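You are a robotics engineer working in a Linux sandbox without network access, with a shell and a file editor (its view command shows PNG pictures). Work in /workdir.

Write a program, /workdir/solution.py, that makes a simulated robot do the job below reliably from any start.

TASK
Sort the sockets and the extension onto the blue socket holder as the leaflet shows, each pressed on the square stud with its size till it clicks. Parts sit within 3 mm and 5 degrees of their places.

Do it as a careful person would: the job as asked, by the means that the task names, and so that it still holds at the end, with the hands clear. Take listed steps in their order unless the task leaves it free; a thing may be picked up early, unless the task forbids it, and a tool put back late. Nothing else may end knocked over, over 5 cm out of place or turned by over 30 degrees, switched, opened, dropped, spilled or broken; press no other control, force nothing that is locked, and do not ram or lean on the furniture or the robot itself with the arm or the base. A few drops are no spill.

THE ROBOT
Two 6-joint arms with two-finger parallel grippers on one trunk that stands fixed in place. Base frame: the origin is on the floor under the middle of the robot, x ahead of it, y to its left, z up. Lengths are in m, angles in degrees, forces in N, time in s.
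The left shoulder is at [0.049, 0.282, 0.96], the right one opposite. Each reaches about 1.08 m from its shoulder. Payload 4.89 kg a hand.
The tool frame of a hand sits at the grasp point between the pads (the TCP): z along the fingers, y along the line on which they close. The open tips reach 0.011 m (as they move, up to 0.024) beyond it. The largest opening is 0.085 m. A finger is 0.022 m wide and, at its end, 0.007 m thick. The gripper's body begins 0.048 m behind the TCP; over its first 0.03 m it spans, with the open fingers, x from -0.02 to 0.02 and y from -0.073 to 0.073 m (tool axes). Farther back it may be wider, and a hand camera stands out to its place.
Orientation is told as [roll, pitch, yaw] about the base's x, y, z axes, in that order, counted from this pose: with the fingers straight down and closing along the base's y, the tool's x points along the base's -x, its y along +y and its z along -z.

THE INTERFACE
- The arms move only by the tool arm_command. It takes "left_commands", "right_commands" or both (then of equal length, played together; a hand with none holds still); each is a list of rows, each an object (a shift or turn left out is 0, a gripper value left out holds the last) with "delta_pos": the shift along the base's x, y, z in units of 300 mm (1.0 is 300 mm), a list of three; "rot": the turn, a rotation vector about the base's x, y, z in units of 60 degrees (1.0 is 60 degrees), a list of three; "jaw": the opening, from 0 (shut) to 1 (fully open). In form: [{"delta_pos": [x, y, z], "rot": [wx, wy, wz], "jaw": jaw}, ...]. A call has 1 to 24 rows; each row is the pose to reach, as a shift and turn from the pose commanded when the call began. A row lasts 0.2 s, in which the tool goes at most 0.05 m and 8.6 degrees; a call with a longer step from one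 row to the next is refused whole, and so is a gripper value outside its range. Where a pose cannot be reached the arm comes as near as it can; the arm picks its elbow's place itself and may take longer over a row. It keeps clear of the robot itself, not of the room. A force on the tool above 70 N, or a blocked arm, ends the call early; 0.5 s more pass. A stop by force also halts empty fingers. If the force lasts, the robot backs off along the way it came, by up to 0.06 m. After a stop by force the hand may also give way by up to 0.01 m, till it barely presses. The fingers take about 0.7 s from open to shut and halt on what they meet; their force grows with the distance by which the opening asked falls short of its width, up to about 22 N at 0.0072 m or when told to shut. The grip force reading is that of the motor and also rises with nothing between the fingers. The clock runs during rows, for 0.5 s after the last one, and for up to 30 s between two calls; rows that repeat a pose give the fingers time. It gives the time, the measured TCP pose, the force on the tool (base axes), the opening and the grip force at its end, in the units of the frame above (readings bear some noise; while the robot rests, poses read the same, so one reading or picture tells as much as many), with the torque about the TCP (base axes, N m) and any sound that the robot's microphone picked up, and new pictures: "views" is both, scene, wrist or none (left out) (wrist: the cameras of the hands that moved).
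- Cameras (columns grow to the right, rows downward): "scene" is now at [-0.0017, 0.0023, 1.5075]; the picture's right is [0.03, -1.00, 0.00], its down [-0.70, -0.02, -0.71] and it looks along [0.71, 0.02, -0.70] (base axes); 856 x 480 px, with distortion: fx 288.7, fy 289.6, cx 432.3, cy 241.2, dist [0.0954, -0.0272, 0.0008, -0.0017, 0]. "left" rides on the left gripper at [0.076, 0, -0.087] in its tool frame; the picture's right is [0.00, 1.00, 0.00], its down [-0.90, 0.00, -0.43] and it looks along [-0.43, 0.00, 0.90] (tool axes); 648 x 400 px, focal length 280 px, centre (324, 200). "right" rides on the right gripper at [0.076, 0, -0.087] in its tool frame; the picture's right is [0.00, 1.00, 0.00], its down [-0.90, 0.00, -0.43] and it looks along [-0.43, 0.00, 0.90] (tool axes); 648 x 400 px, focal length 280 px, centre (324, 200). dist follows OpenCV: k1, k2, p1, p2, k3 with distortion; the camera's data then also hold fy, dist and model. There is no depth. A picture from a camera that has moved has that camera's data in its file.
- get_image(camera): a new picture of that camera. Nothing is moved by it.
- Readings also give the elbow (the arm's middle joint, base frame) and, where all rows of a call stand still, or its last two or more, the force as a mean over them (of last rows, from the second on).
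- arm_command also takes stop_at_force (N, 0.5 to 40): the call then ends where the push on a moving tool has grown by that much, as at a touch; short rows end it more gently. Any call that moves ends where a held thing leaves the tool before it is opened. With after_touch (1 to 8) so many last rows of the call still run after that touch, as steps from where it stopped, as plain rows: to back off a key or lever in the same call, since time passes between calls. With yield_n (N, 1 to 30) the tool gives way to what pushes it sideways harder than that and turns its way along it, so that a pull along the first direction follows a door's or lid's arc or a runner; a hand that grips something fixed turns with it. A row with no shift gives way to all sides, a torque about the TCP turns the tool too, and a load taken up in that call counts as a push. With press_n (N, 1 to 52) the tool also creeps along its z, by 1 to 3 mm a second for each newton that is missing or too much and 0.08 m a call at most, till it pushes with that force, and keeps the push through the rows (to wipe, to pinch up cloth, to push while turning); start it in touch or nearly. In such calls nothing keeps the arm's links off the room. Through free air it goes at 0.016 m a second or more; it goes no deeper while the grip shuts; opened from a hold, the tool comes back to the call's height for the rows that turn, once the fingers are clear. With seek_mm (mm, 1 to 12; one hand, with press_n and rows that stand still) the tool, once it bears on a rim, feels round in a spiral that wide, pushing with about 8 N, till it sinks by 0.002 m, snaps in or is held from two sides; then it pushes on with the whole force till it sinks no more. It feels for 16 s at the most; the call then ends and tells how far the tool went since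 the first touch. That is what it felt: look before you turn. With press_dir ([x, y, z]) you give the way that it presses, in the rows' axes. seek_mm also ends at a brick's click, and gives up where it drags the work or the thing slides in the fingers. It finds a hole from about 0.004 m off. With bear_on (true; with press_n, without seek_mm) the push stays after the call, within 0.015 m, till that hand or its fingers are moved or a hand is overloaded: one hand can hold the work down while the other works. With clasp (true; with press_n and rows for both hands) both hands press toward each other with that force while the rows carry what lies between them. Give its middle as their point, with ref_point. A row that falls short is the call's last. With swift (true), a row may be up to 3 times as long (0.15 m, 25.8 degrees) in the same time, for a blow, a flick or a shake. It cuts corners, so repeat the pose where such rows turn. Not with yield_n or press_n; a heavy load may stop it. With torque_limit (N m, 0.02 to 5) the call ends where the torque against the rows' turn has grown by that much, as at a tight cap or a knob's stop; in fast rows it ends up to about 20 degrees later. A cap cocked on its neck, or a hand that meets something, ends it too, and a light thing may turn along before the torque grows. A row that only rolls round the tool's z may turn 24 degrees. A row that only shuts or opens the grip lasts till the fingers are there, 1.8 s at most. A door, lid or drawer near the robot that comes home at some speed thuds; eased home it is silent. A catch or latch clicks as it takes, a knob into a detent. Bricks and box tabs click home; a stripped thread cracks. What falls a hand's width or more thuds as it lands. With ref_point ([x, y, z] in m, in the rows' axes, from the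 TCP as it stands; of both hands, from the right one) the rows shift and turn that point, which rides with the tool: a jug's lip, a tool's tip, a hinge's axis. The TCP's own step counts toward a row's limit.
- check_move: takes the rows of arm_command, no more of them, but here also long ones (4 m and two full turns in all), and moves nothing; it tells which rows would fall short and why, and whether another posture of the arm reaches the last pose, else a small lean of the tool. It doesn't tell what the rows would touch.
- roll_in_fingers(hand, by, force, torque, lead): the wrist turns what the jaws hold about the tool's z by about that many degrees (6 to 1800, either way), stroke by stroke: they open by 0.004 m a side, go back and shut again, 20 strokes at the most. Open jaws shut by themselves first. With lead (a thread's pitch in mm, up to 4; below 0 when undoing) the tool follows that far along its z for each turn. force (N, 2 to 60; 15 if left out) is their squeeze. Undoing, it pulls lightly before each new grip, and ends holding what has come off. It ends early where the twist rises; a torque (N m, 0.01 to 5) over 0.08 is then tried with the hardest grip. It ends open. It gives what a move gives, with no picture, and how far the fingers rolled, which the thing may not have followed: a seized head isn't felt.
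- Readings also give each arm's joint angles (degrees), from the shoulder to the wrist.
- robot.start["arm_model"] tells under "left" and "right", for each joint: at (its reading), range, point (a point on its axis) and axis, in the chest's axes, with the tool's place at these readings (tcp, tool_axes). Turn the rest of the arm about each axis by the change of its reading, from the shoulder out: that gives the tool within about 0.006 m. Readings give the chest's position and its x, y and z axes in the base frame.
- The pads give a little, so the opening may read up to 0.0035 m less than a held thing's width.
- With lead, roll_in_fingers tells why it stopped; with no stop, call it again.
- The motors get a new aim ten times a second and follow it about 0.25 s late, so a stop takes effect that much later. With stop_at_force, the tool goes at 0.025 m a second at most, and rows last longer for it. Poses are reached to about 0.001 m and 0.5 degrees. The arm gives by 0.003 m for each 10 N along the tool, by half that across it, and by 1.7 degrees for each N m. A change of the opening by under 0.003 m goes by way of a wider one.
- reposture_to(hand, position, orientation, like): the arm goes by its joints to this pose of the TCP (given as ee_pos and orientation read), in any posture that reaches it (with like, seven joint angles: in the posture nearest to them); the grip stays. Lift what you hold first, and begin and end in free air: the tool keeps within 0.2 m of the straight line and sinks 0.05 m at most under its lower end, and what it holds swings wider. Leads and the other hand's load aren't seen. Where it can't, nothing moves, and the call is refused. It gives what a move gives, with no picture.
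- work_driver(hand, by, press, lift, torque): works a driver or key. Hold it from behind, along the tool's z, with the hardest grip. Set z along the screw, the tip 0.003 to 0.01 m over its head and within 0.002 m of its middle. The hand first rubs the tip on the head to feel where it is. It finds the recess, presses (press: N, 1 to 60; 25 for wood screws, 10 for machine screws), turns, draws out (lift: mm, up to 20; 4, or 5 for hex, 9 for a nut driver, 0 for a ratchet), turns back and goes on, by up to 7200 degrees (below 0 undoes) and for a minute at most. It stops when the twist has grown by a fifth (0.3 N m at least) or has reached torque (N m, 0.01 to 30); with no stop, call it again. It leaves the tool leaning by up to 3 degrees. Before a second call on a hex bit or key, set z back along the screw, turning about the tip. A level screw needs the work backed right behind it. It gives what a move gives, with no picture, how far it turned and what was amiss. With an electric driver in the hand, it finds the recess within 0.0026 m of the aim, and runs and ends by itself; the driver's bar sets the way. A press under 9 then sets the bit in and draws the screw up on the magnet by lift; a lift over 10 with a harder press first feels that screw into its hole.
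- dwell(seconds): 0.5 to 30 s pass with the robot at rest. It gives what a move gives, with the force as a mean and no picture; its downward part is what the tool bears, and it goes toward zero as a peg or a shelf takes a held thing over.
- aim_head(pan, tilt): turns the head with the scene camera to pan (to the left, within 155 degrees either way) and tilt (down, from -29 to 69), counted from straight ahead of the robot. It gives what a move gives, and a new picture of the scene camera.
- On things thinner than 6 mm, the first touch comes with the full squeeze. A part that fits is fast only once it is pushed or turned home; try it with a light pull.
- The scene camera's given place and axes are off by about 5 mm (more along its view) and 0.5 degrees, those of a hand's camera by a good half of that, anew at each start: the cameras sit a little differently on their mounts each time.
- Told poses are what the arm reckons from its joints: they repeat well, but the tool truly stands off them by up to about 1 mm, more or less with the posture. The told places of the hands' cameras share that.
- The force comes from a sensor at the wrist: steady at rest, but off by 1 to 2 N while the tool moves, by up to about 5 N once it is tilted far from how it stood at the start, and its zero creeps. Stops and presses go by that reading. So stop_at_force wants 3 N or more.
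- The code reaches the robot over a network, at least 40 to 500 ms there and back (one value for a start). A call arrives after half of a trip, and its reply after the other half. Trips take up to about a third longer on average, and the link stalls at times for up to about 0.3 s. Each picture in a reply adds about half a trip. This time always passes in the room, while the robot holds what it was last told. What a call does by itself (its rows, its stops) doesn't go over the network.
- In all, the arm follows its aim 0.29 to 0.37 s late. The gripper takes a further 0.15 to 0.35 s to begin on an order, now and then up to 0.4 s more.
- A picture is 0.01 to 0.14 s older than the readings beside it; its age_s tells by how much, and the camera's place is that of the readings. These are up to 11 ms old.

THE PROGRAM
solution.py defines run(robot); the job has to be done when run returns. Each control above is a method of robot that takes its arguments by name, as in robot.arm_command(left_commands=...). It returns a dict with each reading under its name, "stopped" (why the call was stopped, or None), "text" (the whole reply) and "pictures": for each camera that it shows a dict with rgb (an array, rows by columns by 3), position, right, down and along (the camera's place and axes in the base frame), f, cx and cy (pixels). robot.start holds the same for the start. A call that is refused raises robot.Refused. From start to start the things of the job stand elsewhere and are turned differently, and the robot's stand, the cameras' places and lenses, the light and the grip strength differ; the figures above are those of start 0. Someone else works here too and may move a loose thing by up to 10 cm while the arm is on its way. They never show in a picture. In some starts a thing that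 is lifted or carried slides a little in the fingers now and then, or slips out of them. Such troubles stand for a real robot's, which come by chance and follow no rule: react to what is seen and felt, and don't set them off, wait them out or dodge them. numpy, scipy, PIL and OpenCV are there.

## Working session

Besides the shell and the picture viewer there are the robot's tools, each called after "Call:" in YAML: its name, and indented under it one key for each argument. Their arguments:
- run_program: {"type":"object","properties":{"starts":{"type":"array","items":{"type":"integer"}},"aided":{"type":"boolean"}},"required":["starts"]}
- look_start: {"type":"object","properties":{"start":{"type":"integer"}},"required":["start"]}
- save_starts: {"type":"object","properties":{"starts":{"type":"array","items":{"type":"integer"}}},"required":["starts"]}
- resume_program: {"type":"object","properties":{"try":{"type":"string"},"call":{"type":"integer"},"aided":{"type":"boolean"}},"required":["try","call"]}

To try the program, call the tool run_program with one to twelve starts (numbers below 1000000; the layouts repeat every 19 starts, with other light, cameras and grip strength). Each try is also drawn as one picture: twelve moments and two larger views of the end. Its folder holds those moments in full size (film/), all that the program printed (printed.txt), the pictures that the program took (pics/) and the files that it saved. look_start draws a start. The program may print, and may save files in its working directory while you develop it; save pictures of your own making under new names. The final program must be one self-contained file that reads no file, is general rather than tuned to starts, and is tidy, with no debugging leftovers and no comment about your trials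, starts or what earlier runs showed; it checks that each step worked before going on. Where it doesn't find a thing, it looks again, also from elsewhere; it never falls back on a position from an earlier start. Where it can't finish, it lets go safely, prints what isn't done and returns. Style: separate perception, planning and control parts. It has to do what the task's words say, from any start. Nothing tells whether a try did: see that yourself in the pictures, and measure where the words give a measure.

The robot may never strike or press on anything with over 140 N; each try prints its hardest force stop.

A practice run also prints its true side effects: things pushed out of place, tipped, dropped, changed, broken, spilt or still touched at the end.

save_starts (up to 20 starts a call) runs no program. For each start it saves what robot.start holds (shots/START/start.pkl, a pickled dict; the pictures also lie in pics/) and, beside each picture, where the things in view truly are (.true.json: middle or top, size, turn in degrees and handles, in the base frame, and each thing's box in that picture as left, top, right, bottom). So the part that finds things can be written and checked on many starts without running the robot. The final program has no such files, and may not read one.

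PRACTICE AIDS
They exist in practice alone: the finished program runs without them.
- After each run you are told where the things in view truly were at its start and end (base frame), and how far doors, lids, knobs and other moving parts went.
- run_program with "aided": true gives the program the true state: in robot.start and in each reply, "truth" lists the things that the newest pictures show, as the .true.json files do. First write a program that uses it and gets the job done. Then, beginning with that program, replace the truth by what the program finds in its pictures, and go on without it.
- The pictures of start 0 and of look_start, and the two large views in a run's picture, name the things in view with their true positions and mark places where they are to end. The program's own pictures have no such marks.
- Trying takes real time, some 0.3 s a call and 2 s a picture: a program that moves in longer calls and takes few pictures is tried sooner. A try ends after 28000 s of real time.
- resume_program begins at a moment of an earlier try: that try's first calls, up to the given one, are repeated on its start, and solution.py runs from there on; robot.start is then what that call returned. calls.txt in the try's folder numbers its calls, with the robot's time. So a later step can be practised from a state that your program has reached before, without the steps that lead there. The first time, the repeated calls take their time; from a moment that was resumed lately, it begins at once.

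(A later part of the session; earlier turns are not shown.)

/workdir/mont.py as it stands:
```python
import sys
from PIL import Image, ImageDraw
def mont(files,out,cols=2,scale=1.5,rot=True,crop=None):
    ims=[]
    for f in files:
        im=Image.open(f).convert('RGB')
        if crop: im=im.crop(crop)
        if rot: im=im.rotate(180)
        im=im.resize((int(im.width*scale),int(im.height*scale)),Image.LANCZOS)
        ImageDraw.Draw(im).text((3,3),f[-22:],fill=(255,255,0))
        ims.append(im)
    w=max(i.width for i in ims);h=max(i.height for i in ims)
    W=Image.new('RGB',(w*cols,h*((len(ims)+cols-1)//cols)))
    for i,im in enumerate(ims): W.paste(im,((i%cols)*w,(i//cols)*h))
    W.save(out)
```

View /workdir/pics/m.png

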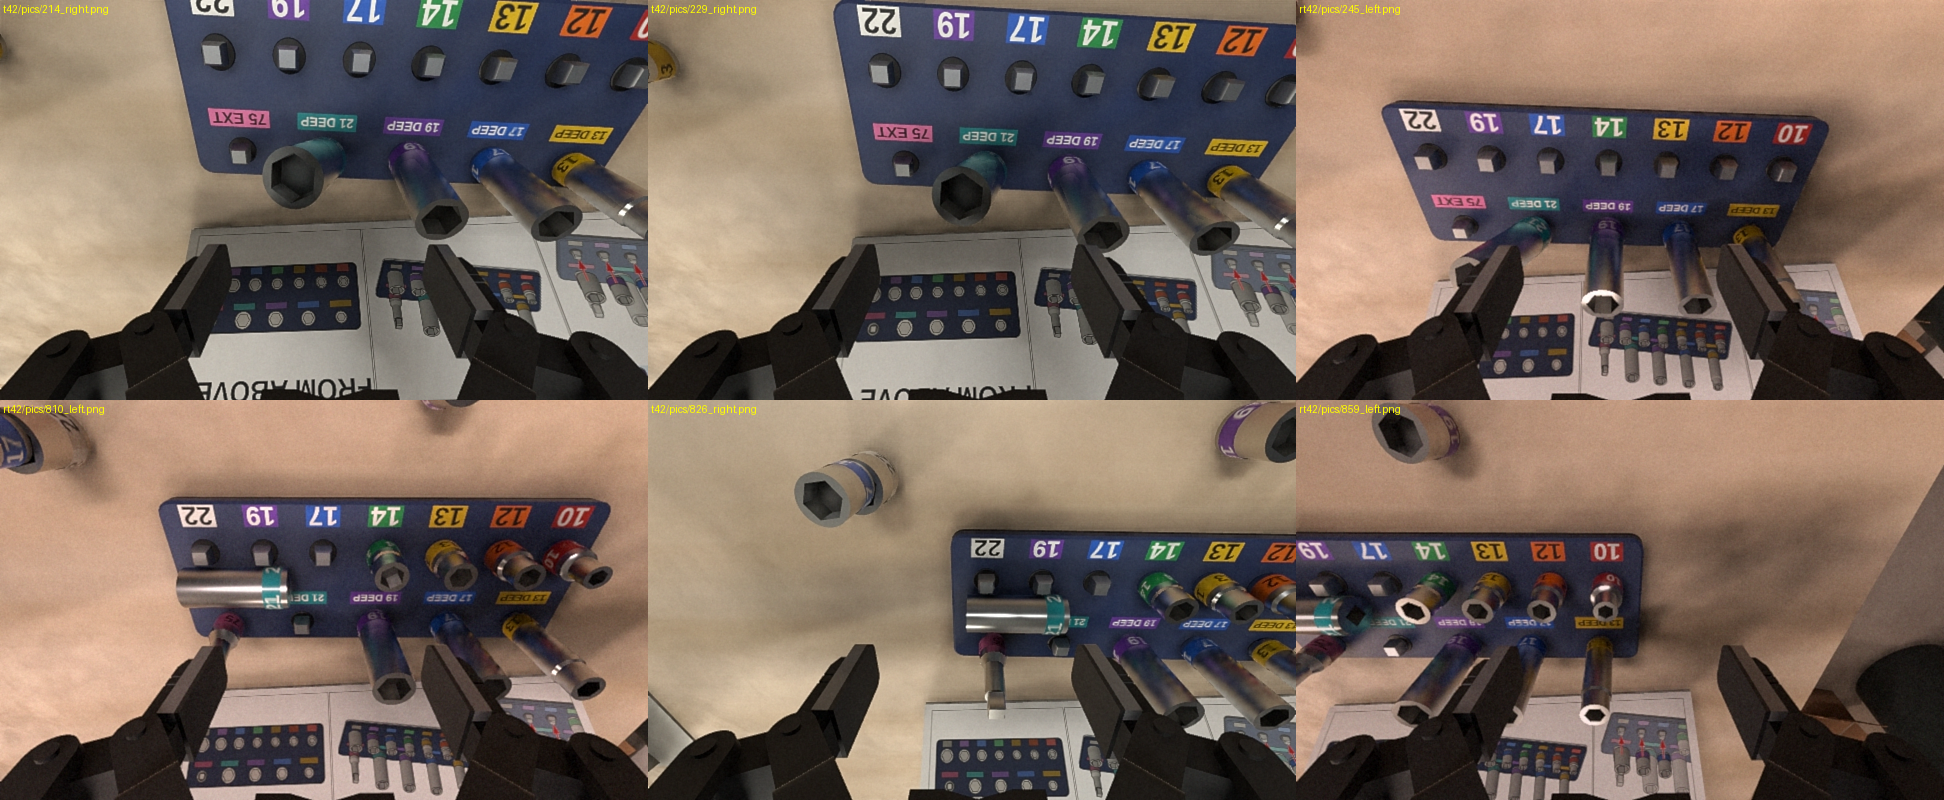

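```bash
cd /workdir && ls && wc -l src/*.py dev.py && cat src/0*.py src/10_things.py src/20_view.py
```

```text
base.py
build.sh
cal.pkl
calL4.npy
cols.pkl
dd.py
dev.py
ds.py
fit0.py
hand.py
leaflets.pkl
lg.sh
lib.py
look4.py
mk.sh
mont.py
o1.txt
o2.txt
pics
prof.py
pv.py
runs
shots
solution.py
src
src_v1
start0
summ.py
t1.py
t10.py
t11.py
t12.py
t13.py
t14.py
t15.py
t16.py
t17.py
t18.py
t19.py
t2.py
t20.py
t21.py
t22.py
t23.py
t3.py
t4.py
t5.py
t6.py
t7.py
t8.py
t9.py
t_mech.py
tl.py
x_drop.py
  223 src/10_things.py
  338 src/20_view.py
  194 src/30_parts.py
  159 src/35_fallen.py
  369 src/40_plan.py
  217 src/50_arm.py
  435 src/60_job.py
   64 dev.py
 1999 total
"""Sort the sockets and the extension onto the blue socket holder, in the leaflet's order.

The file has five parts: what is known about the things, perception, planning, control
and the job itself. Lengths are in metres, angles in degrees, forces in newtons.
"""
from contextlib import suppress
from dataclasses import dataclass, field, replace
from functools import lru_cache
from itertools import product

import cv2
import numpy as np
from scipy.ndimage import gaussian_filter1d
from scipy.optimize import least_squares
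from scipy.spatial import Delaunay
from scipy.spatial.transform import Rotation

UP = np.array([0.0, 0.0, 1.0])
SIDES = ("left", "right")


# ======================================================================================
# The things and the hand
# ======================================================================================

# Hues of the bands and labels, as angles round the bench's own colour; white has none.
HUES = {"red": -4, "orange": -36, "yellow": -82, "green": -151, "teal": 172, "blue": 116, "purple": 67, "pink": 36}


@dataclass(frozen=True)
class Kind:
    """One part of the set, with its stud's place on the holder."""
    name: str
    colour: str
    height: float
    radius: float
    top_radius: float
    shoulder: float      # height at which the radius steps down to top_radius
    flats: float         # width of the hexagon, or of the extension's square
    stud: tuple
    tips: tuple          # heights over the foot at which the fingertips may hold it while it stands
    waists: tuple        # distances from the foot at which the pads may hold it once it has fallen

    @property
    def corners(self):
        return 4 if self.name == "extension" else 6

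    @property
    def holes(self):
        """The turns against its corners that the square hole in its foot may have; a hexagon hides which."""
        return (0, 30, 60) if self.corners == 6 else (0,)

    def width_at(self, tip):
        return 2 * (self.radius if tip < self.shoulder else self.top_radius)


def socket(size, colour, place, deep=False):
    top_radius = 0.0021 + 0.000625 * size
    radius, flats = max(0.0115, top_radius), size / 1000 + 0.00016
    if deep:
        return Kind(f"deep socket {size}", colour, 0.077, radius, top_radius, 0.061, flats,
                    (0.062 * place, 0.040), (0.034,), (0.038, 0.026, 0.050))
    tips = (0.007, 0.013, 0.025) if top_radius < radius else (0.008, 0.015, 0.022)
    return Kind(f"socket {size}", colour, 0.038, radius, top_radius, 0.023, flats,
                (0.044 * place, -0.025), tips, (0.019, 0.012, 0.026))


LEAFLET_ORDER = (
    socket(13, "yellow", -2, deep=True),
    socket(17, "blue", -1, deep=True),
    socket(19, "purple", 0, deep=True),
    socket(21, "teal", 1, deep=True),
    Kind("extension", "pink", 0.075, 0.0115, 0.0080, 0.030, 0.0109, (0.124, 0.040), (0.036,), (0.019, 0.012, 0.044)),
    socket(10, "red", -3),
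    socket(12, "orange", -2),
    socket(13, "yellow", -1),
    socket(14, "green", 0),
    socket(17, "blue", 1),
    socket(19, "purple", 2),
    socket(22, "white", 3),
)
BAND = (0.0026, 0.0169)          # the colour band's lower and upper edge over a part's foot
BAND_THICKNESS = 0.0004
EXTENSION_STEPS = ((0.0601, 0.0080), (0.0310, 0.0080), (0.0242, 0.0115))     # height, radius

HOLDER_SIZE = (0.320, 0.124)
PLATE_TOP = 0.0142               # heights over the bench
SEAT = 0.0162
STUD_TOP = 0.0267
STUD_TIP = 0.010                 # width of a stud's tapered end

LEAFLET_SIZE = (0.185, 0.420, 0.265)     # depth, width and height of a leaning leaflet
BENCH_HEIGHTS = (0.68, 0.80)
WORK_AREA = ((0.35, 1.15), (-0.65, 0.65))
MAP_CELL = 0.01

CAMERA_IN_TOOL = np.array([0.076, 0.0, -0.087])
CAMERA_AXES_IN_TOOL = np.array([[0.0, 1.0, 0.0], [-0.9026, 0.0, -0.4305], [-0.4305, 0.0, 0.9026]])
FULL_OPENING = 0.085
LEFT_SHOULDER = np.array([0.060, 0.420, 0.960])      # where the first two joints' axes meet
ARM_SPAN, WRIST_LINK, WRIST_OFFSET, HAND_LENGTH = 0.816, 0.100, 0.131, 0.242
FINGERS_DOWN = np.diag([-1.0, 1.0, -1.0])


def spin(angle):
    """The rotation about the vertical."""
    c, s = np.cos(np.radians(angle)), np.sin(np.radians(angle))
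    return np.array([[c, -s, 0.0], [s, c, 0.0], [0.0, 0.0, 1.0]])


def wrap(angle, period=360.0):
    return (angle + period / 2) % period - period / 2


def unit(vectors):
    return vectors / np.linalg.norm(vectors, axis=-1, keepdims=True)


def spokes(angles):
    """Level unit vectors at these headings."""
    a = np.radians(angles)
    return np.stack([np.cos(a), np.sin(a), np.zeros_like(a)], -1)


def heading(vector):
    return np.degrees(np.arctan2(vector[..., 1], vector[..., 0]))


def apart(a, b):
    """The distance between places as seen from above."""
    return np.hypot(a[..., 0] - b[..., 0], a[..., 1] - b[..., 1])


def ring(radius, heights, angles=np.arange(0, 360, 30)):
    return np.concatenate([radius * spokes(angles) + z * UP for z in heights])


@dataclass
class Frame:
    """Where a thing is: the middle of its foot, its heading, and how it leans (a rotation vector)."""
    foot: np.ndarray
    yaw: float = 0.0
    lean: np.ndarray = field(default_factory=lambda: np.zeros(3))

    @classmethod
    def along(cls, foot, axis):
        return cls(foot, 0.0, np.degrees(np.arccos(np.clip(axis[2], -1, 1))) * spokes(heading(axis) + 90))

    @classmethod
    def lying(cls, kind, spot, facing):
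        """A part on its side, with its middle over this spot of the bench and its top toward this heading."""
        return cls.along(spot + kind.radius * UP - kind.height / 2 * spokes(facing), spokes(facing))

    @property
    def tipped(self):
        """By how much the thing's own axis is off the vertical."""
        return np.linalg.norm(self.lean)

    @property
    def axes(self):
        return Rotation.from_rotvec(self.lean, degrees=True).as_matrix() @ spin(self.yaw)

    def points(self, local):
        return self.foot + np.asarray(local) @ self.axes.T

    def local(self, points):
        return (np.asarray(points) - self.foot) @ self.axes


@dataclass
class Pose:
    """A pose of the tool: it leans forward by tilt, about the line on which it closes."""
    at: np.ndarray
    yaw: float = 0.0
    tilt: float = 0.0

    @property
    def axes(self):
        c, s = np.cos(np.radians(self.tilt)), np.sin(np.radians(self.tilt))
        return spin(self.yaw) @ np.array([[c, 0.0, -s], [0.0, 1.0, 0.0], [s, 0.0, c]]) @ FINGERS_DOWN

    def shifted(self, shift):
        return replace(self, at=self.at + shift)

    def at_height(self, z):
        return self.shifted((z - self.at[2]) * UP)

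    def toward(self, other, share):
        return Pose(self.at + share * (other.at - self.at), self.yaw + share * (other.yaw - self.yaw),
                    self.tilt + share * (other.tilt - self.tilt))


def tip_reach(opening):
    """How far the fingertips reach beyond the TCP."""
    return np.sqrt(0.057 ** 2 - (opening / 2 - 0.0055) ** 2) - 0.0324


def hand_blocks(opening):
    """The hand as blocks in the tool frame, each an array of 2 x 2 x 2 corners."""
    def block(half_x, near, far, x=0.0):
        return np.array([[[(x + sx * half_x, y, end[2]) for y in end[:2]] for end in (near, far)]
                         for sx in (-1, 1)])

    s, tip = opening / 2, tip_reach(opening)
    elbow, elbow_z = 0.066 + 0.1 * opening, -0.062 - 0.28 * opening
    finger = [
        block(0.011, (s, s + 0.0075, tip), (s, s + 0.0075, tip - 0.038)),
        block(0.009, (s + 0.007, s + 0.013, tip - 0.006), (s + 0.007, s + 0.014, tip - 0.042)),
        block(0.014, (s + 0.002, s + 0.031, tip - 0.041), (s + 0.002, s + 0.036, tip - 0.054)),
        block(0.014, (s + 0.018, s + 0.033, tip - 0.046), (elbow - 0.016, elbow, elbow_z)),
        block(0.020, (s + 0.001, s + 0.015, tip - 0.040), (0.006, 0.020, -0.078)),
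        block(0.011, (0.030, elbow, elbow_z + 0.008), (0.030, elbow, elbow_z - 0.010)),
    ]
    body = [
        block(0.016, (-0.024, 0.024, -0.047), (-0.042, 0.042, -0.075)),
        block(0.020, (-0.042, 0.042, -0.075), (-0.040, 0.040, -0.100)),
        block(0.039, (-0.039, 0.039, -0.100), (-0.039, 0.039, -0.200)),
        block(0.012, (-0.021, 0.021, -0.081), (-0.021, 0.021, -0.117), x=-0.043),
        block(0.017, (-0.022, 0.022, -0.080), (-0.022, 0.022, -0.114), x=0.083),
    ]
    return finger + [b * (1, -1, 1) for b in finger] + body




# ======================================================================================
# Perception
# ======================================================================================

class View:
    """A picture with its camera. mount is the shift and turn by which the camera truly sits otherwise."""

    def __init__(self, picture, mount=np.zeros(6), opening=None):
        self.rgb = np.asarray(picture["rgb"], np.float32)
        self.light = (self.rgb / 255) ** 2.2
        u, _, vt = np.linalg.svd(np.array([picture[k] for k in ("right", "down", "along")], float))
        self.told_axes, self.told_position = u @ vt, np.array(picture["position"], float)
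        self.focal = np.array([picture["f"], picture.get("fy") or picture["f"]])
        self.centre = np.array([picture["cx"], picture["cy"]])
        self.distortion = picture.get("dist")
        self.opening = opening
        self.remount(mount)

    def remount(self, mount):
        self.position = self.told_position + mount[:3] @ self.told_axes
        self.axes = Rotation.from_rotvec(mount[3:]).as_matrix() @ self.told_axes

    def project(self, points):
        local = (points - self.position) @ self.axes.T
        flat = local[..., :2] / np.maximum(local[..., 2:], 0.005)
        if self.distortion is not None:
            k1, k2, p1, p2, k3 = self.distortion
            flat = np.clip(flat, -1.7, 1.7)
            x, y = flat[..., 0], flat[..., 1]
            r = np.minimum(x * x + y * y, 3.0)
            gain = 1 + r * (k1 + r * (k2 + r * k3))
            flat = np.stack([x * gain + 2 * p1 * x * y + p2 * (r + 2 * x * x),
                             y * gain + 2 * p2 * x * y + p1 * (r + 2 * y * y)], -1)
        return flat * self.focal + self.centre

    def on_plane(self, pixels, z):
        """Where the rays through these pixels of a hand camera meet a level plane."""
        flat = (pixels - self.centre) / self.focal
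        rays = np.concatenate([flat, np.ones_like(flat[..., :1])], -1) @ self.axes
        return self.position + rays * ((z - self.position[2]) / np.minimum(rays[..., 2:], -1e-3))

    def clear(self, hidden=(), margin=3):
        """A mask of the pixels that neither the hand nor one of the hidden point sets covers."""
        mask = np.ones(self.rgb.shape[:2], np.uint8)
        shapes = list(hidden)
        if self.opening is not None:
            tool_axes = self.told_axes.T @ CAMERA_AXES_IN_TOOL
            shapes += [self.told_position + (block.reshape(-1, 3) - CAMERA_IN_TOOL) @ tool_axes.T
                       for block in hand_blocks(self.opening)[:-3]]
        for points in shapes:
            if ((points - self.position) @ self.axes[2]).max() > 0.02:
                outline = np.clip(self.project(points), -3000, 3000).round().astype(np.int32)
                cv2.fillConvexPoly(mask, cv2.convexHull(outline), 0)
        kernel = np.ones((2 * margin + 1,) * 2, np.uint8)
        return cv2.erode(mask, kernel, borderValue=0).astype(np.float32)


def sample(image, pixels, quality=cv2.INTER_LINEAR):
    """An image's values at these pixel places; zero beyond its border."""
    shape = pixels.shape[:-1]
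    count = int(np.prod(shape))
    grid = np.full(((count // 1024 + 1) * 1024, 2), -9.0, np.float32)
    grid[:count] = pixels.reshape(-1, 2) - 0.5
    values = cv2.remap(image, grid.reshape(-1, 1024, 2), None, quality)
    return values.reshape((len(grid),) + image.shape[2:])[:count].reshape(shape + image.shape[2:])


def level_grid(xs, ys, z):
    x, y = np.meshgrid(xs, ys, indexing="ij")
    return np.stack([x, y, np.full_like(x, z)], -1)


def area_grid(area, cell, z):
    return level_grid(*[np.arange(low, high, cell) for low, high in area], z)


def area_round(place, reach):
    return [(middle - reach, middle + reach) for middle in place[:2]]


class Tints:
    """A view's colours, measured against the bench's so that the light's cast drops out."""

    def __init__(self, view, bench):
        self.view, self.clear = view, view.clear()
        (x0, x1), (y0, y1) = WORK_AREA
        grid = level_grid(np.arange(x0 + 0.1, x1 - 0.15, 0.005), np.arange(y0 + 0.2, y1 - 0.2, 0.005), bench)
        pixels = view.project(grid).reshape(-1, 2)
        colours = sample(view.rgb, pixels[sample(self.clear, pixels) > 0.99])
        if len(colours) < 20:
            colours = view.rgb.reshape(-1, 3)
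        woodiness = colours[:, 0] - colours[:, 2] + 0.15 * colours[:, 1]
        wood = np.median(colours[woodiness >= np.percentile(woodiness, 65)], 0)
        relative = cv2.GaussianBlur(view.rgb, (0, 0), 0.7) / np.maximum(wood, 1)
        logs = np.log(relative + 0.05)
        self.brightness = relative.max(2)
        self.chroma = logs[..., [0, 2]] - logs[..., [1]]
        self.hue = heading(self.chroma)
        self.coolness = self.chroma[..., 1] - self.chroma[..., 0]
        self.vivid = np.clip((np.linalg.norm(self.chroma, axis=2) - 0.12) / 0.2, 0, 1)

    @property
    def whiteness(self):
        """How much each pixel looks like white paper, from 0 to 1."""
        cool = np.clip(np.minimum(self.coolness - 0.04, 0.6 - self.coolness) / 0.1, 0, 1)
        return cool * np.clip((self.brightness - 0.6) / 0.4, 0, 1)

    def likeness(self, colour):
        """How much each pixel has this colour, from 0 to 1."""
        if colour not in HUES:
            return 1 - self.vivid
        return self.vivid * np.clip(2 - np.abs(wrap(self.hue - HUES[colour])) / 13, 0, 1)


def edge_directions(view, points, along, outward):
    """The directions along and across modelled edges in the picture."""
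    pixels = view.project(points)
    tangents = unit(view.project(points + 1e-4 * along) - pixels + 1e-12)
    normals = tangents[:, ::-1] * (1, -1)
    inward = ((view.project(points + 1e-4 * outward) - pixels) * normals).sum(1) < 0
    return tangents, np.where(inward[:, None], -normals, normals)


def find_edges(view, points, along, outward, reach, first=False):
    """Search across modelled edges for the real ones.

    Gives the pixels found, the edges' normals in the picture and each edge's strength. Where first
    is set, the first clear edge from outside counts, elsewhere the strongest.
    """
    pixels = view.project(points)
    tangents, normals = edge_directions(view, points, along, outward)
    steps = np.arange(-reach, reach + 0.01, 0.25)
    lines = pixels[:, None] + steps[:, None] * normals[:, None]
    light = np.mean([sample(view.light, lines + side * tangents[:, None], cv2.INTER_CUBIC) for side in (-1, 0, 1)], 0)
    slope = np.linalg.norm(gaussian_filter1d(light, 2, axis=1, order=1, mode="nearest"), axis=2)
    peaks = np.zeros(slope.shape, bool)
    peaks[:, 1:-1] = (slope[:, 1:-1] >= slope[:, :-2]) & (slope[:, 1:-1] > slope[:, 2:])
    strength = 460 * peaks * slope / (np.abs(light).max(2) + 0.002) ** 0.55
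    distinct = strength > 0.35 * strength.max(1, keepdims=True)
    best = np.where(first, len(steps) - 1 - distinct[:, ::-1].argmax(1), strength.argmax(1))
    best, rows = np.clip(best, 1, len(steps) - 2), np.arange(len(points))
    before, top, after = (slope[rows, best + d] for d in (-1, 0, 1))
    offset = steps[best] + np.clip(0.125 * (before - after) / np.minimum(before - 2 * top + after, -1e-12), -0.2, 0.2)
    return pixels + offset[:, None] * normals, normals, strength[rows, best]


# ---- the holder and the leaflets ------------------------------------------------------

def label_of(kind):
    """The middle and the size of a stud's label, in the holder's frame."""
    u, v = kind.stud
    return ((u, 0.016), (0.042, 0.012)) if v > 0 else ((u, -0.052), (0.024, 0.015))


def rectangle_edges(middle, size, z, spacing):
    """Points on a level rectangle's sides, with the outward direction at each."""
    points, outward = [], []
    for axis in (0, 1):
        count = max(3, round(size[1 - axis] / spacing))
        for sign in (-1, 1):
            for share in np.linspace(-0.38, 0.38, count):
                point, out = [*middle, z], [0.0, 0.0, 0.0]
                point[axis] += sign * size[axis] / 2
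                point[1 - axis] += share * size[1 - axis]
                out[axis] = sign
                points.append(point)
                outward.append(out)
    return np.array(points), np.array(outward)


def holder_edges():
    labels = [rectangle_edges(*label_of(kind), PLATE_TOP, 0.005) for kind in LEAFLET_ORDER]
    rim = rectangle_edges((0, 0), HOLDER_SIZE, PLATE_TOP - 0.0025, 0.010)
    points, outward = (np.concatenate(rows) for rows in zip(*labels, rim))
    return points, outward, np.arange(len(points)) < len(points) - len(rim[0])


def label_likeness(tints, clear, feet, yaw):
    """How strongly and how purely the labels' colours go with a holder on each of these feet."""
    kinds = [kind for kind in LEAFLET_ORDER if kind.colour in HUES]
    spots = np.array([(du, dv, 0) for du in (-0.4, 0, 0.4) for dv in (-0.35, 0.35)])
    points = np.array([(*middle, PLATE_TOP) + spots * (*size, 0) for middle, size in map(label_of, kinds)])
    pixels = tints.view.project(feet[:, None, None] + points @ spin(yaw).T)
    weight = sample(clear, pixels).mean(2)[..., None] ** 2 + 1e-6
    seen = sample(np.clip(tints.chroma, -0.8, 0.8), pixels).mean(2)
    known = spokes([HUES[kind.colour] for kind in kinds])[None, :, :2]
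    seen, known = (c - (weight * c).sum(1, keepdims=True) / weight.sum(1, keepdims=True) for c in (seen, known))
    together, *alone = ((weight * a * b).sum((1, 2)) for a, b in ((seen, known), (seen, seen), (known, known)))
    return together / len(kinds), together / np.sqrt(alone[0] * alone[1] + 1e-9)


def find_plates(looks, heights, area):
    """The few frames at which the holder's plate best covers what is blue in all these looks."""
    cell, half = 0.005, 38
    plates = [clear * np.clip(4 * (tints.coolness - 0.4), -1, 1) for tints, clear in looks]
    xs, ys = (np.arange(low - half * cell, high + half * cell, cell) for low, high in area)
    offsets = level_grid(*[np.arange(-half, half + 1) * cell] * 2, 0.0)
    maps = [np.mean([sample(plate, tints.view.project(level_grid(xs, ys, z + PLATE_TOP / 2)))
                     for plate, (tints, _) in zip(plates, looks)], 0) for z in heights]
    feet = level_grid(xs[half:-half], ys[half:-half], 0.0)
    best, yaws = np.zeros(feet.shape[:2]), np.zeros(feet.shape[:2])
    for yaw in np.arange(0, 180, 4.0):
        beyond = (np.abs((offsets @ spin(yaw))[..., :2]) - np.array(HOLDER_SIZE) / 2).max(-1)
        template = (np.clip(-beyond / cell, -2, 1) * (beyond < 0.02)).astype(np.float32)
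        for z, above in zip(heights, maps):
            scores = cv2.matchTemplate(above, template, cv2.TM_CCORR) / np.abs(template).sum()
            better = scores > best
            best[better], yaws[better], feet[better, 2] = scores[better], yaw, z
    frames = []
    while len(frames) < 4 and best.max() > 0.15:
        place = np.unravel_index(best.argmax(), best.shape)
        frames.append(Frame(feet[place], yaws[place]))
        best[np.linalg.norm(feet[..., :2] - feet[place][:2], axis=2) < 0.07] = 0
    return frames


def find_holder(views, heights, near=None, hidden=()):
    """Search pictures for the holder, on a bench between these heights; None if it isn't there."""
    def improved(holder, spans, turns):
        shifts = np.stack(np.meshgrid(*spans), -1).reshape(-1, 3) @ spin(holder.yaw).T
        sight = views[0].position - holder.foot
        feet = holder.foot + shifts + shifts[:, 2:] * (sight / sight[2] - UP)
        scores = np.mean([[label_likeness(*look, feet, holder.yaw + turn) for turn in turns] for look in looks], 0)
        turn, place = np.unravel_index(scores[:, 0].argmax(), scores[:, 0].shape)
        return scores[turn, :, place], Frame(feet[place], wrap(holder.yaw + turns[turn]))

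    looks = [(Tints(view, np.mean(heights)), view.clear(hidden)) for view in views]
    area = WORK_AREA if near is None else area_round(near, 0.14)
    ways = []
    for plate in find_plates(looks, np.linspace(*heights, 1 + int(np.ceil(np.ptp(heights) / 0.03))), area):
        rises = np.unique(np.clip(np.arange(-0.045, 0.046, 0.015) + plate.foot[2], *heights)) - plate.foot[2]
        spans = (np.arange(-0.048, 0.049, 0.008), np.arange(-0.012, 0.013, 0.006), rises)
        ways += [improved(Frame(plate.foot, plate.yaw + turn), spans, (-2, 2)) for turn in (0, 180)]
    if not ways:
        return None
    _, holder = max(ways, key=lambda way: way[0].prod() * np.sign(way[0][0]))
    steps = np.arange(-0.004, 0.005, 0.002)
    for _ in range(2):
        (_, purity), holder = improved(holder, (steps, steps, 2 * steps * (np.ptp(heights) > 0)), (-1, 0, 1))
    find_holder.info=(np.round([w[0][0] for w in ways],2),round(float(purity),2))
    return holder if purity > 0.8 else None


def settle(gaps, state, start, spread, scale):
    """The state that closes most of the gaps (pixels) and stays within about spread of start."""
    def misses(shares):
        return np.r_[np.arcsinh(gaps(start + shares * spread) / scale) * scale, 0.3 * shares]

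    return start + least_squares(misses, (state - start) / spread, diff_step=1e-4, xtol=1e-4, ftol=1e-5).x * spread


def fit_holder(views, guess, hidden=(), reaches=(8, 5, 3, 2), calibrate=False):
    """Fit the holder to the edges in these views, and with calibrate the camera's mount too.

    Gives the share of the holder's edges that were met, the holder and the mount.
    """
    points, outward, on_label = holder_edges()
    spread = [0.02, 0.02, 0.02 if calibrate else 0.001, 5.0 if reaches[0] > 3 else 0.1]
    if calibrate:
        spread += [0.004] * 3 + [0.005] * 3 + [0.0002] * 3 * len(views)
    start = np.r_[guess.foot, guess.yaw, np.zeros(len(spread) - 4)]

    def placed(state):
        for view, play in zip(views, state[10:].reshape(-1, 3)):
            view.remount(state[4:10] + np.r_[play, 0, 0, 0])
        return Frame(state[:3], state[3])

    def gaps(state):
        world = placed(state).points(points)
        return np.concatenate([((view.project(world[used]) - pixels) * normals).sum(1)
                               for view, (used, pixels, normals) in zip(views, found)])

    state = start
    for reach in reaches:
        holder, found, expected = placed(state), [], 0
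        world, out = holder.points(points), outward @ spin(holder.yaw).T
        studs = [holder.points(ring(0.008, (PLATE_TOP, STUD_TOP)) + (*kind.stud, 0)) for kind in LEAFLET_ORDER]
        for view in views:
            shown = sample(view.clear([*hidden, *studs], margin=2), view.project(world)) > 0.99
            shown &= on_label | (((view.position - world) * out).sum(1) < -0.02)
            shown &= np.linalg.norm(world - view.position, axis=1) < 0.4
            pixels, normals, strength = find_edges(view, world, np.cross(out, UP), out, reach, on_label)
            used = shown & (strength > 4)
            found.append((used, pixels[used], normals[used]))
            expected += shown.sum()
        state = settle(gaps, state, start, np.array(spread), max(0.2, reach / 5 - 0.2))
    agreed = (np.abs(gaps(state)) < 0.7).sum()
    fit_holder.info = (int(agreed), int(expected), round(float(np.median(np.abs(gaps(state)))),2), round(float(np.abs(np.r_[0,state[10:]]).max()*1e3),2))
    return agreed / max(expected, 40), placed(state), state[4:10]


def leaflet_face(across, up):
    """Points of a leaflet's face, by shares of its width and height, from the middle of its front edge."""
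    across, up = np.broadcast_arrays(across, up)
    return np.stack([up, across, up], -1) * LEAFLET_SIZE


def find_leaflets(view, bench):
    """The leaflets that lean on the bench: pale faces with a front edge on the wood."""
    tints = Tints(view, bench)
    paleness = np.clip((tints.coolness - 0.04) / 0.14, 0, 1)
    paper = cv2.GaussianBlur(paleness * np.clip(tints.brightness / 0.35 - 1, 0, 1), (0, 0), 1.0)
    across, up = np.linspace(-0.47, 0.47, 16), np.linspace(0.03, 0.97, 12)
    inside = np.concatenate([leaflet_face(across, 0.025), leaflet_face(across, 0.975),
                             leaflet_face(-0.485, up), leaflet_face(0.485, up)])
    outside = np.concatenate([leaflet_face(across, -0.025), leaflet_face(across, 1.025),
                              leaflet_face(-0.515, up), leaflet_face(0.515, up)])
    feet = level_grid(np.arange(0.6, 1.3, 0.005), np.arange(-1.0, 1.0, 0.005), bench).reshape(-1, 3)
    feet = feet[sample(paper, view.project(feet + leaflet_face(0.0, 0.03))) > 0.3]
    yaws = np.arange(-30, 31, 2.0)
    if not len(feet):
        return []
    scores = np.array([sum(sign * sample(paper, view.project(feet[:, None] + points @ spin(yaw).T)).mean(1)
                           for sign, points in ((1, inside), (-1, outside))) for yaw in yaws])
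    leaflets = []
    while scores.max() > 0.33 and len(leaflets) < 2:
        turn, place = np.unravel_index(scores.argmax(), scores.shape)
        leaflets.append(Frame(feet[place], yaws[turn]))
        scores[:, np.linalg.norm(feet - feet[place], axis=1) < 0.35] = 0
    return leaflets


def find_clutter(looks, bench):
    """A map of the work area that marks where something stands that isn't one of the known things."""
    grid = area_grid(WORK_AREA, MAP_CELL, bench.height)
    wood, weight = np.zeros(grid.shape[:2]), np.zeros(grid.shape[:2])
    for tints in looks:
        pixels, distance = tints.view.project(grid), np.linalg.norm(grid - tints.view.position, axis=2)
        seen = sample(tints.clear, pixels) * np.clip((0.6 - distance) / 0.3, 0, 1)
        bare = (np.linalg.norm(tints.chroma, axis=2) < 0.09) & (tints.brightness > 0.55)
        wood, weight = wood + seen * sample(bare.astype(np.float32), pixels), weight + seen
    covered = (wood < 0.25 * weight) & (bench.off_holder(grid) > 0.02)
    for part in bench.loose.values():
        covered &= apart(grid, part.foot) > 0.03
    kernel = np.ones((3, 3), np.uint8)
    return cv2.dilate(cv2.erode(covered.astype(np.uint8), kernel), kernel, iterations=2).astype(bool)cat: 'src/0*.py': No such file or directory
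```

```bash
cd /workdir && cat dev.py mk.sh lg.sh pv.py
```

```text
# ---- development logging (not part of the final program) ----
import pickle as _pickle, time as _time, traceback as _tb
np.set_printoptions(precision=1, suppress=True, linewidth=200)
_FAULT=0.5
_LOG=[]; _CALLS=[]; _S={'n':0,'pics':0,'doom':None,'faults':0}; _EV=[]
def _p(*a):
    line=' '.join(str(x) for x in a).replace('np.float64','').replace('np.int64','').replace('array','')
    _LOG.append(f"[{_S['n']}] "+line)
_print=print
def print(*a): _p('!!',*a); _print(f"[{_S['n']}]",*a)
class _Robot:
    def __init__(s,r): s._r=r; s.start=r.start; s.Refused=r.Refused; s.truth={}
    def __getattr__(s,name):
        f=getattr(s._r,name)
        def g(**k):
            d=_S['doom']
            if d and name=='arm_command' and len(k)==1 and d[0].load and d[0].side+'_commands' in k:
                key=d[0].side+'_commands'; rows=k[key]
                if d[1]<len(rows):
                    k={key:[dict(r,jaw=min(1,(d[0].width+.015)/.085)) if i>=d[1] else r for i,r in enumerate(rows)]}
                    f(**k); _S['n']+=1; _S['doom']=None; _S['faults']+=1; _p('FAULT')
                    k={key:[{'jaw':0.0}]}
                else: d[1]-=len(rows)
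            out=f(**k); _S['n']+=1
            _CALLS.append((name,k,{a:b for a,b in out.items() if a not in ('pictures','text')}))
            if out.get('heard') and out['heard']!='snap': _p('HEARD',out['heard'])
            if out.get('stopped') and 'as much as was asked' not in out['stopped']: _p('STOP',out['stopped'])
            return out
        return g
def _wrap(obj,name,after):
    f=obj[name] if isinstance(obj,dict) else getattr(obj,name)
    def g(*a,**k):
        r=f(*a,**k); after(r,*a,**k); return r
    if isinstance(obj,dict): obj[name]=g
    else: setattr(obj,name,staticmethod(g) if isinstance(obj.__dict__[name],staticmethod) else g)
_G=globals()
def _fr(r): return r and (r.foot*1e3,'tip',round(r.tipped),'hd',round(heading(r.axes[:,2])))
def _doom(r,arm,*a):
    _S['doom']=[arm,int(_S['rng'].integers(1,26))] if _S['rng'].random()<_FAULT and _S.get('last') is not arm.load.kind else None
    if _S['doom']: _S['last']=arm.load.kind
    _p('   grasp w',arm.width)
_wrap(Arm,'grasp',_doom)
_wrap(_G,'fit_holder',lambda r,v,g,*a,**k:_p('   holder',r[1].foot*1e3,round(r[1].yaw,2),round(r[0],2),*((r[2][:3]*1e3,np.degrees(r[2][3:])) if k.get('calibrate') else ())))
_wrap(_G,'find_holder',lambda r,*a,**k:_p('   find_holder',r and (r.foot*1e3,r.yaw),getattr(find_holder,'info',0)))
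_wrap(_G,'measure_standing',lambda r,v,k,g,*a:_p('   standing',r and ((r.foot-g.foot)*1e3,round(wrap(r.yaw-g.yaw,360/k.corners),1)),round(measure_standing.info,2)))
_wrap(_G,'find_anyhow',lambda r,*a:_p('   anyhow',[(round(s,2),*_fr(f)) for s,f in r[:3]]))
_wrap(_G,'identify',lambda r,v,b,k,pl:_p('  IDENTIFY',k.name,'at',pl*1e3,'->',_fr(r)))
_wrap(_G,'plan_rescue',lambda r,b,k:(_p('  RESCUE',r and (r.side,round(r.cost,1),'w',r.width,r.play,'take',r.take.at*1e3,round(r.take.yaw),r.take.tilt,'leave',r.leave.at*1e3,r.leave.yaw,round(r.leave.tilt),r.upright)),_EV.append('none' if not r else 'up' if r.upright else 'lay')))
_wrap(Scout,'watch_grip',lambda r,arm,v,g:_p('   grip',r.foot*1e3,round(r.tilt,1),round(r.twist,1),'q',round(measure_held.info,2),'w',arm.width,'CHANGED' if np.linalg.norm(r.foot-g.foot)>.0025 else ''))
_wrap(Job,'hover',lambda r,s,k,a:_p(k.name,'plan',*((r.side,'tilt',r.grip.tilt,'yaw',r.yaw,'foot',r.grip.foot*1e3,'cost',round(r.cost,1),'spot',r.spot) if r else ('NONE',)),'at',s.bench.loose[k].foot*1e3))
_wrap(Job,'try_on',lambda r,s,arm,g,yaw,seek:_p('  TRY',round(arm.pose.yaw,1),'seek' if seek else '','depth',round(r*1e3,1),'off',(arm.point(g.foot)-s.bench.seat(g.kind).foot)[:2]*1e3))
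_wrap(Job,'press_home',lambda r,s,arm,g:_p('  PRESS','snap' if arm.clicked else 'SILENT',r,(arm.point(g.foot)-s.bench.seat(g.kind).foot)*1e3))
_wrap(Scout,'note_standing',lambda r,s,v:_p('  note_standing missing',[x.name for x in LEAFLET_ORDER if x not in s.bench.loose and x not in s.bench.seated]))
_wrap(Arm,'touch_down',lambda r,s,z:_p('   touch_down',r,round((s.pose.at[2]-z)*1e3,1)))
_run=run
def run(robot):
    t0=_time.time(); _S['rng']=np.random.default_rng(int(robot.start['left_ee_pos'][0]*1e4))
    try: _run(_Robot(robot))
    except Exception: _p(_tb.format_exc()); _print(_tb.format_exc()[-600:])
    _pickle.dump(_CALLS,open('calls.pkl','wb'))
    open('dev.txt','w').write('\n'.join(_LOG)+'\n')
    _print('snaps',sum('PRESS snap' in l for l in _LOG),'tries',sum('TRY' in l for l in _LOG),'seeks',sum('seek depth' in l for l in _LOG),'slides',sum('CHANGED' in l for l in _LOG),'faults',_S['faults'],*_EV,'real',round(_time.time()-t0))
#!/bin/sh
cd /workdir && cat src/[0-9]*.py > lib.py && cat lib.py dev.py > solution.py && python -c "import solution"
#!/bin/sh
# lg.sh run from to [pattern to drop]
awk -v a=$2 -v b=$3 '{n=substr($1,2)+0} n>=a && n<=b' runs/$1/dev.txt | grep -v "${4:-    holder}" | cut -c1-${5:-210} | sed 's/  */ /g'
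# pv.py run scale cols call [call...]  -> pics/m.png ; shows the pictures of these get_image calls
import sys,glob,os
from mont import mont
def pic(run,call):
    calls=[int(l.split()[0]) for l in open(f'runs/{run}/calls.txt') if 'get_image' in l or 'aim_head' in l]
    files=sorted(glob.glob(f'runs/{run}/pics/*.png'),key=lambda f:int(os.path.basename(f).split('_')[0]))[3:]
    return files[max(i for i,c in enumerate(calls) if c<=call)]
if __name__=='__main__':
    run=sys.argv[1]; F=[pic(run,int(c)) for c in sys.argv[4:]]; print([f[-14:] for f in F])
    mont(F,'pics/m.png',cols=int(sys.argv[3]),scale=float(sys.argv[2]),rot=False)
```

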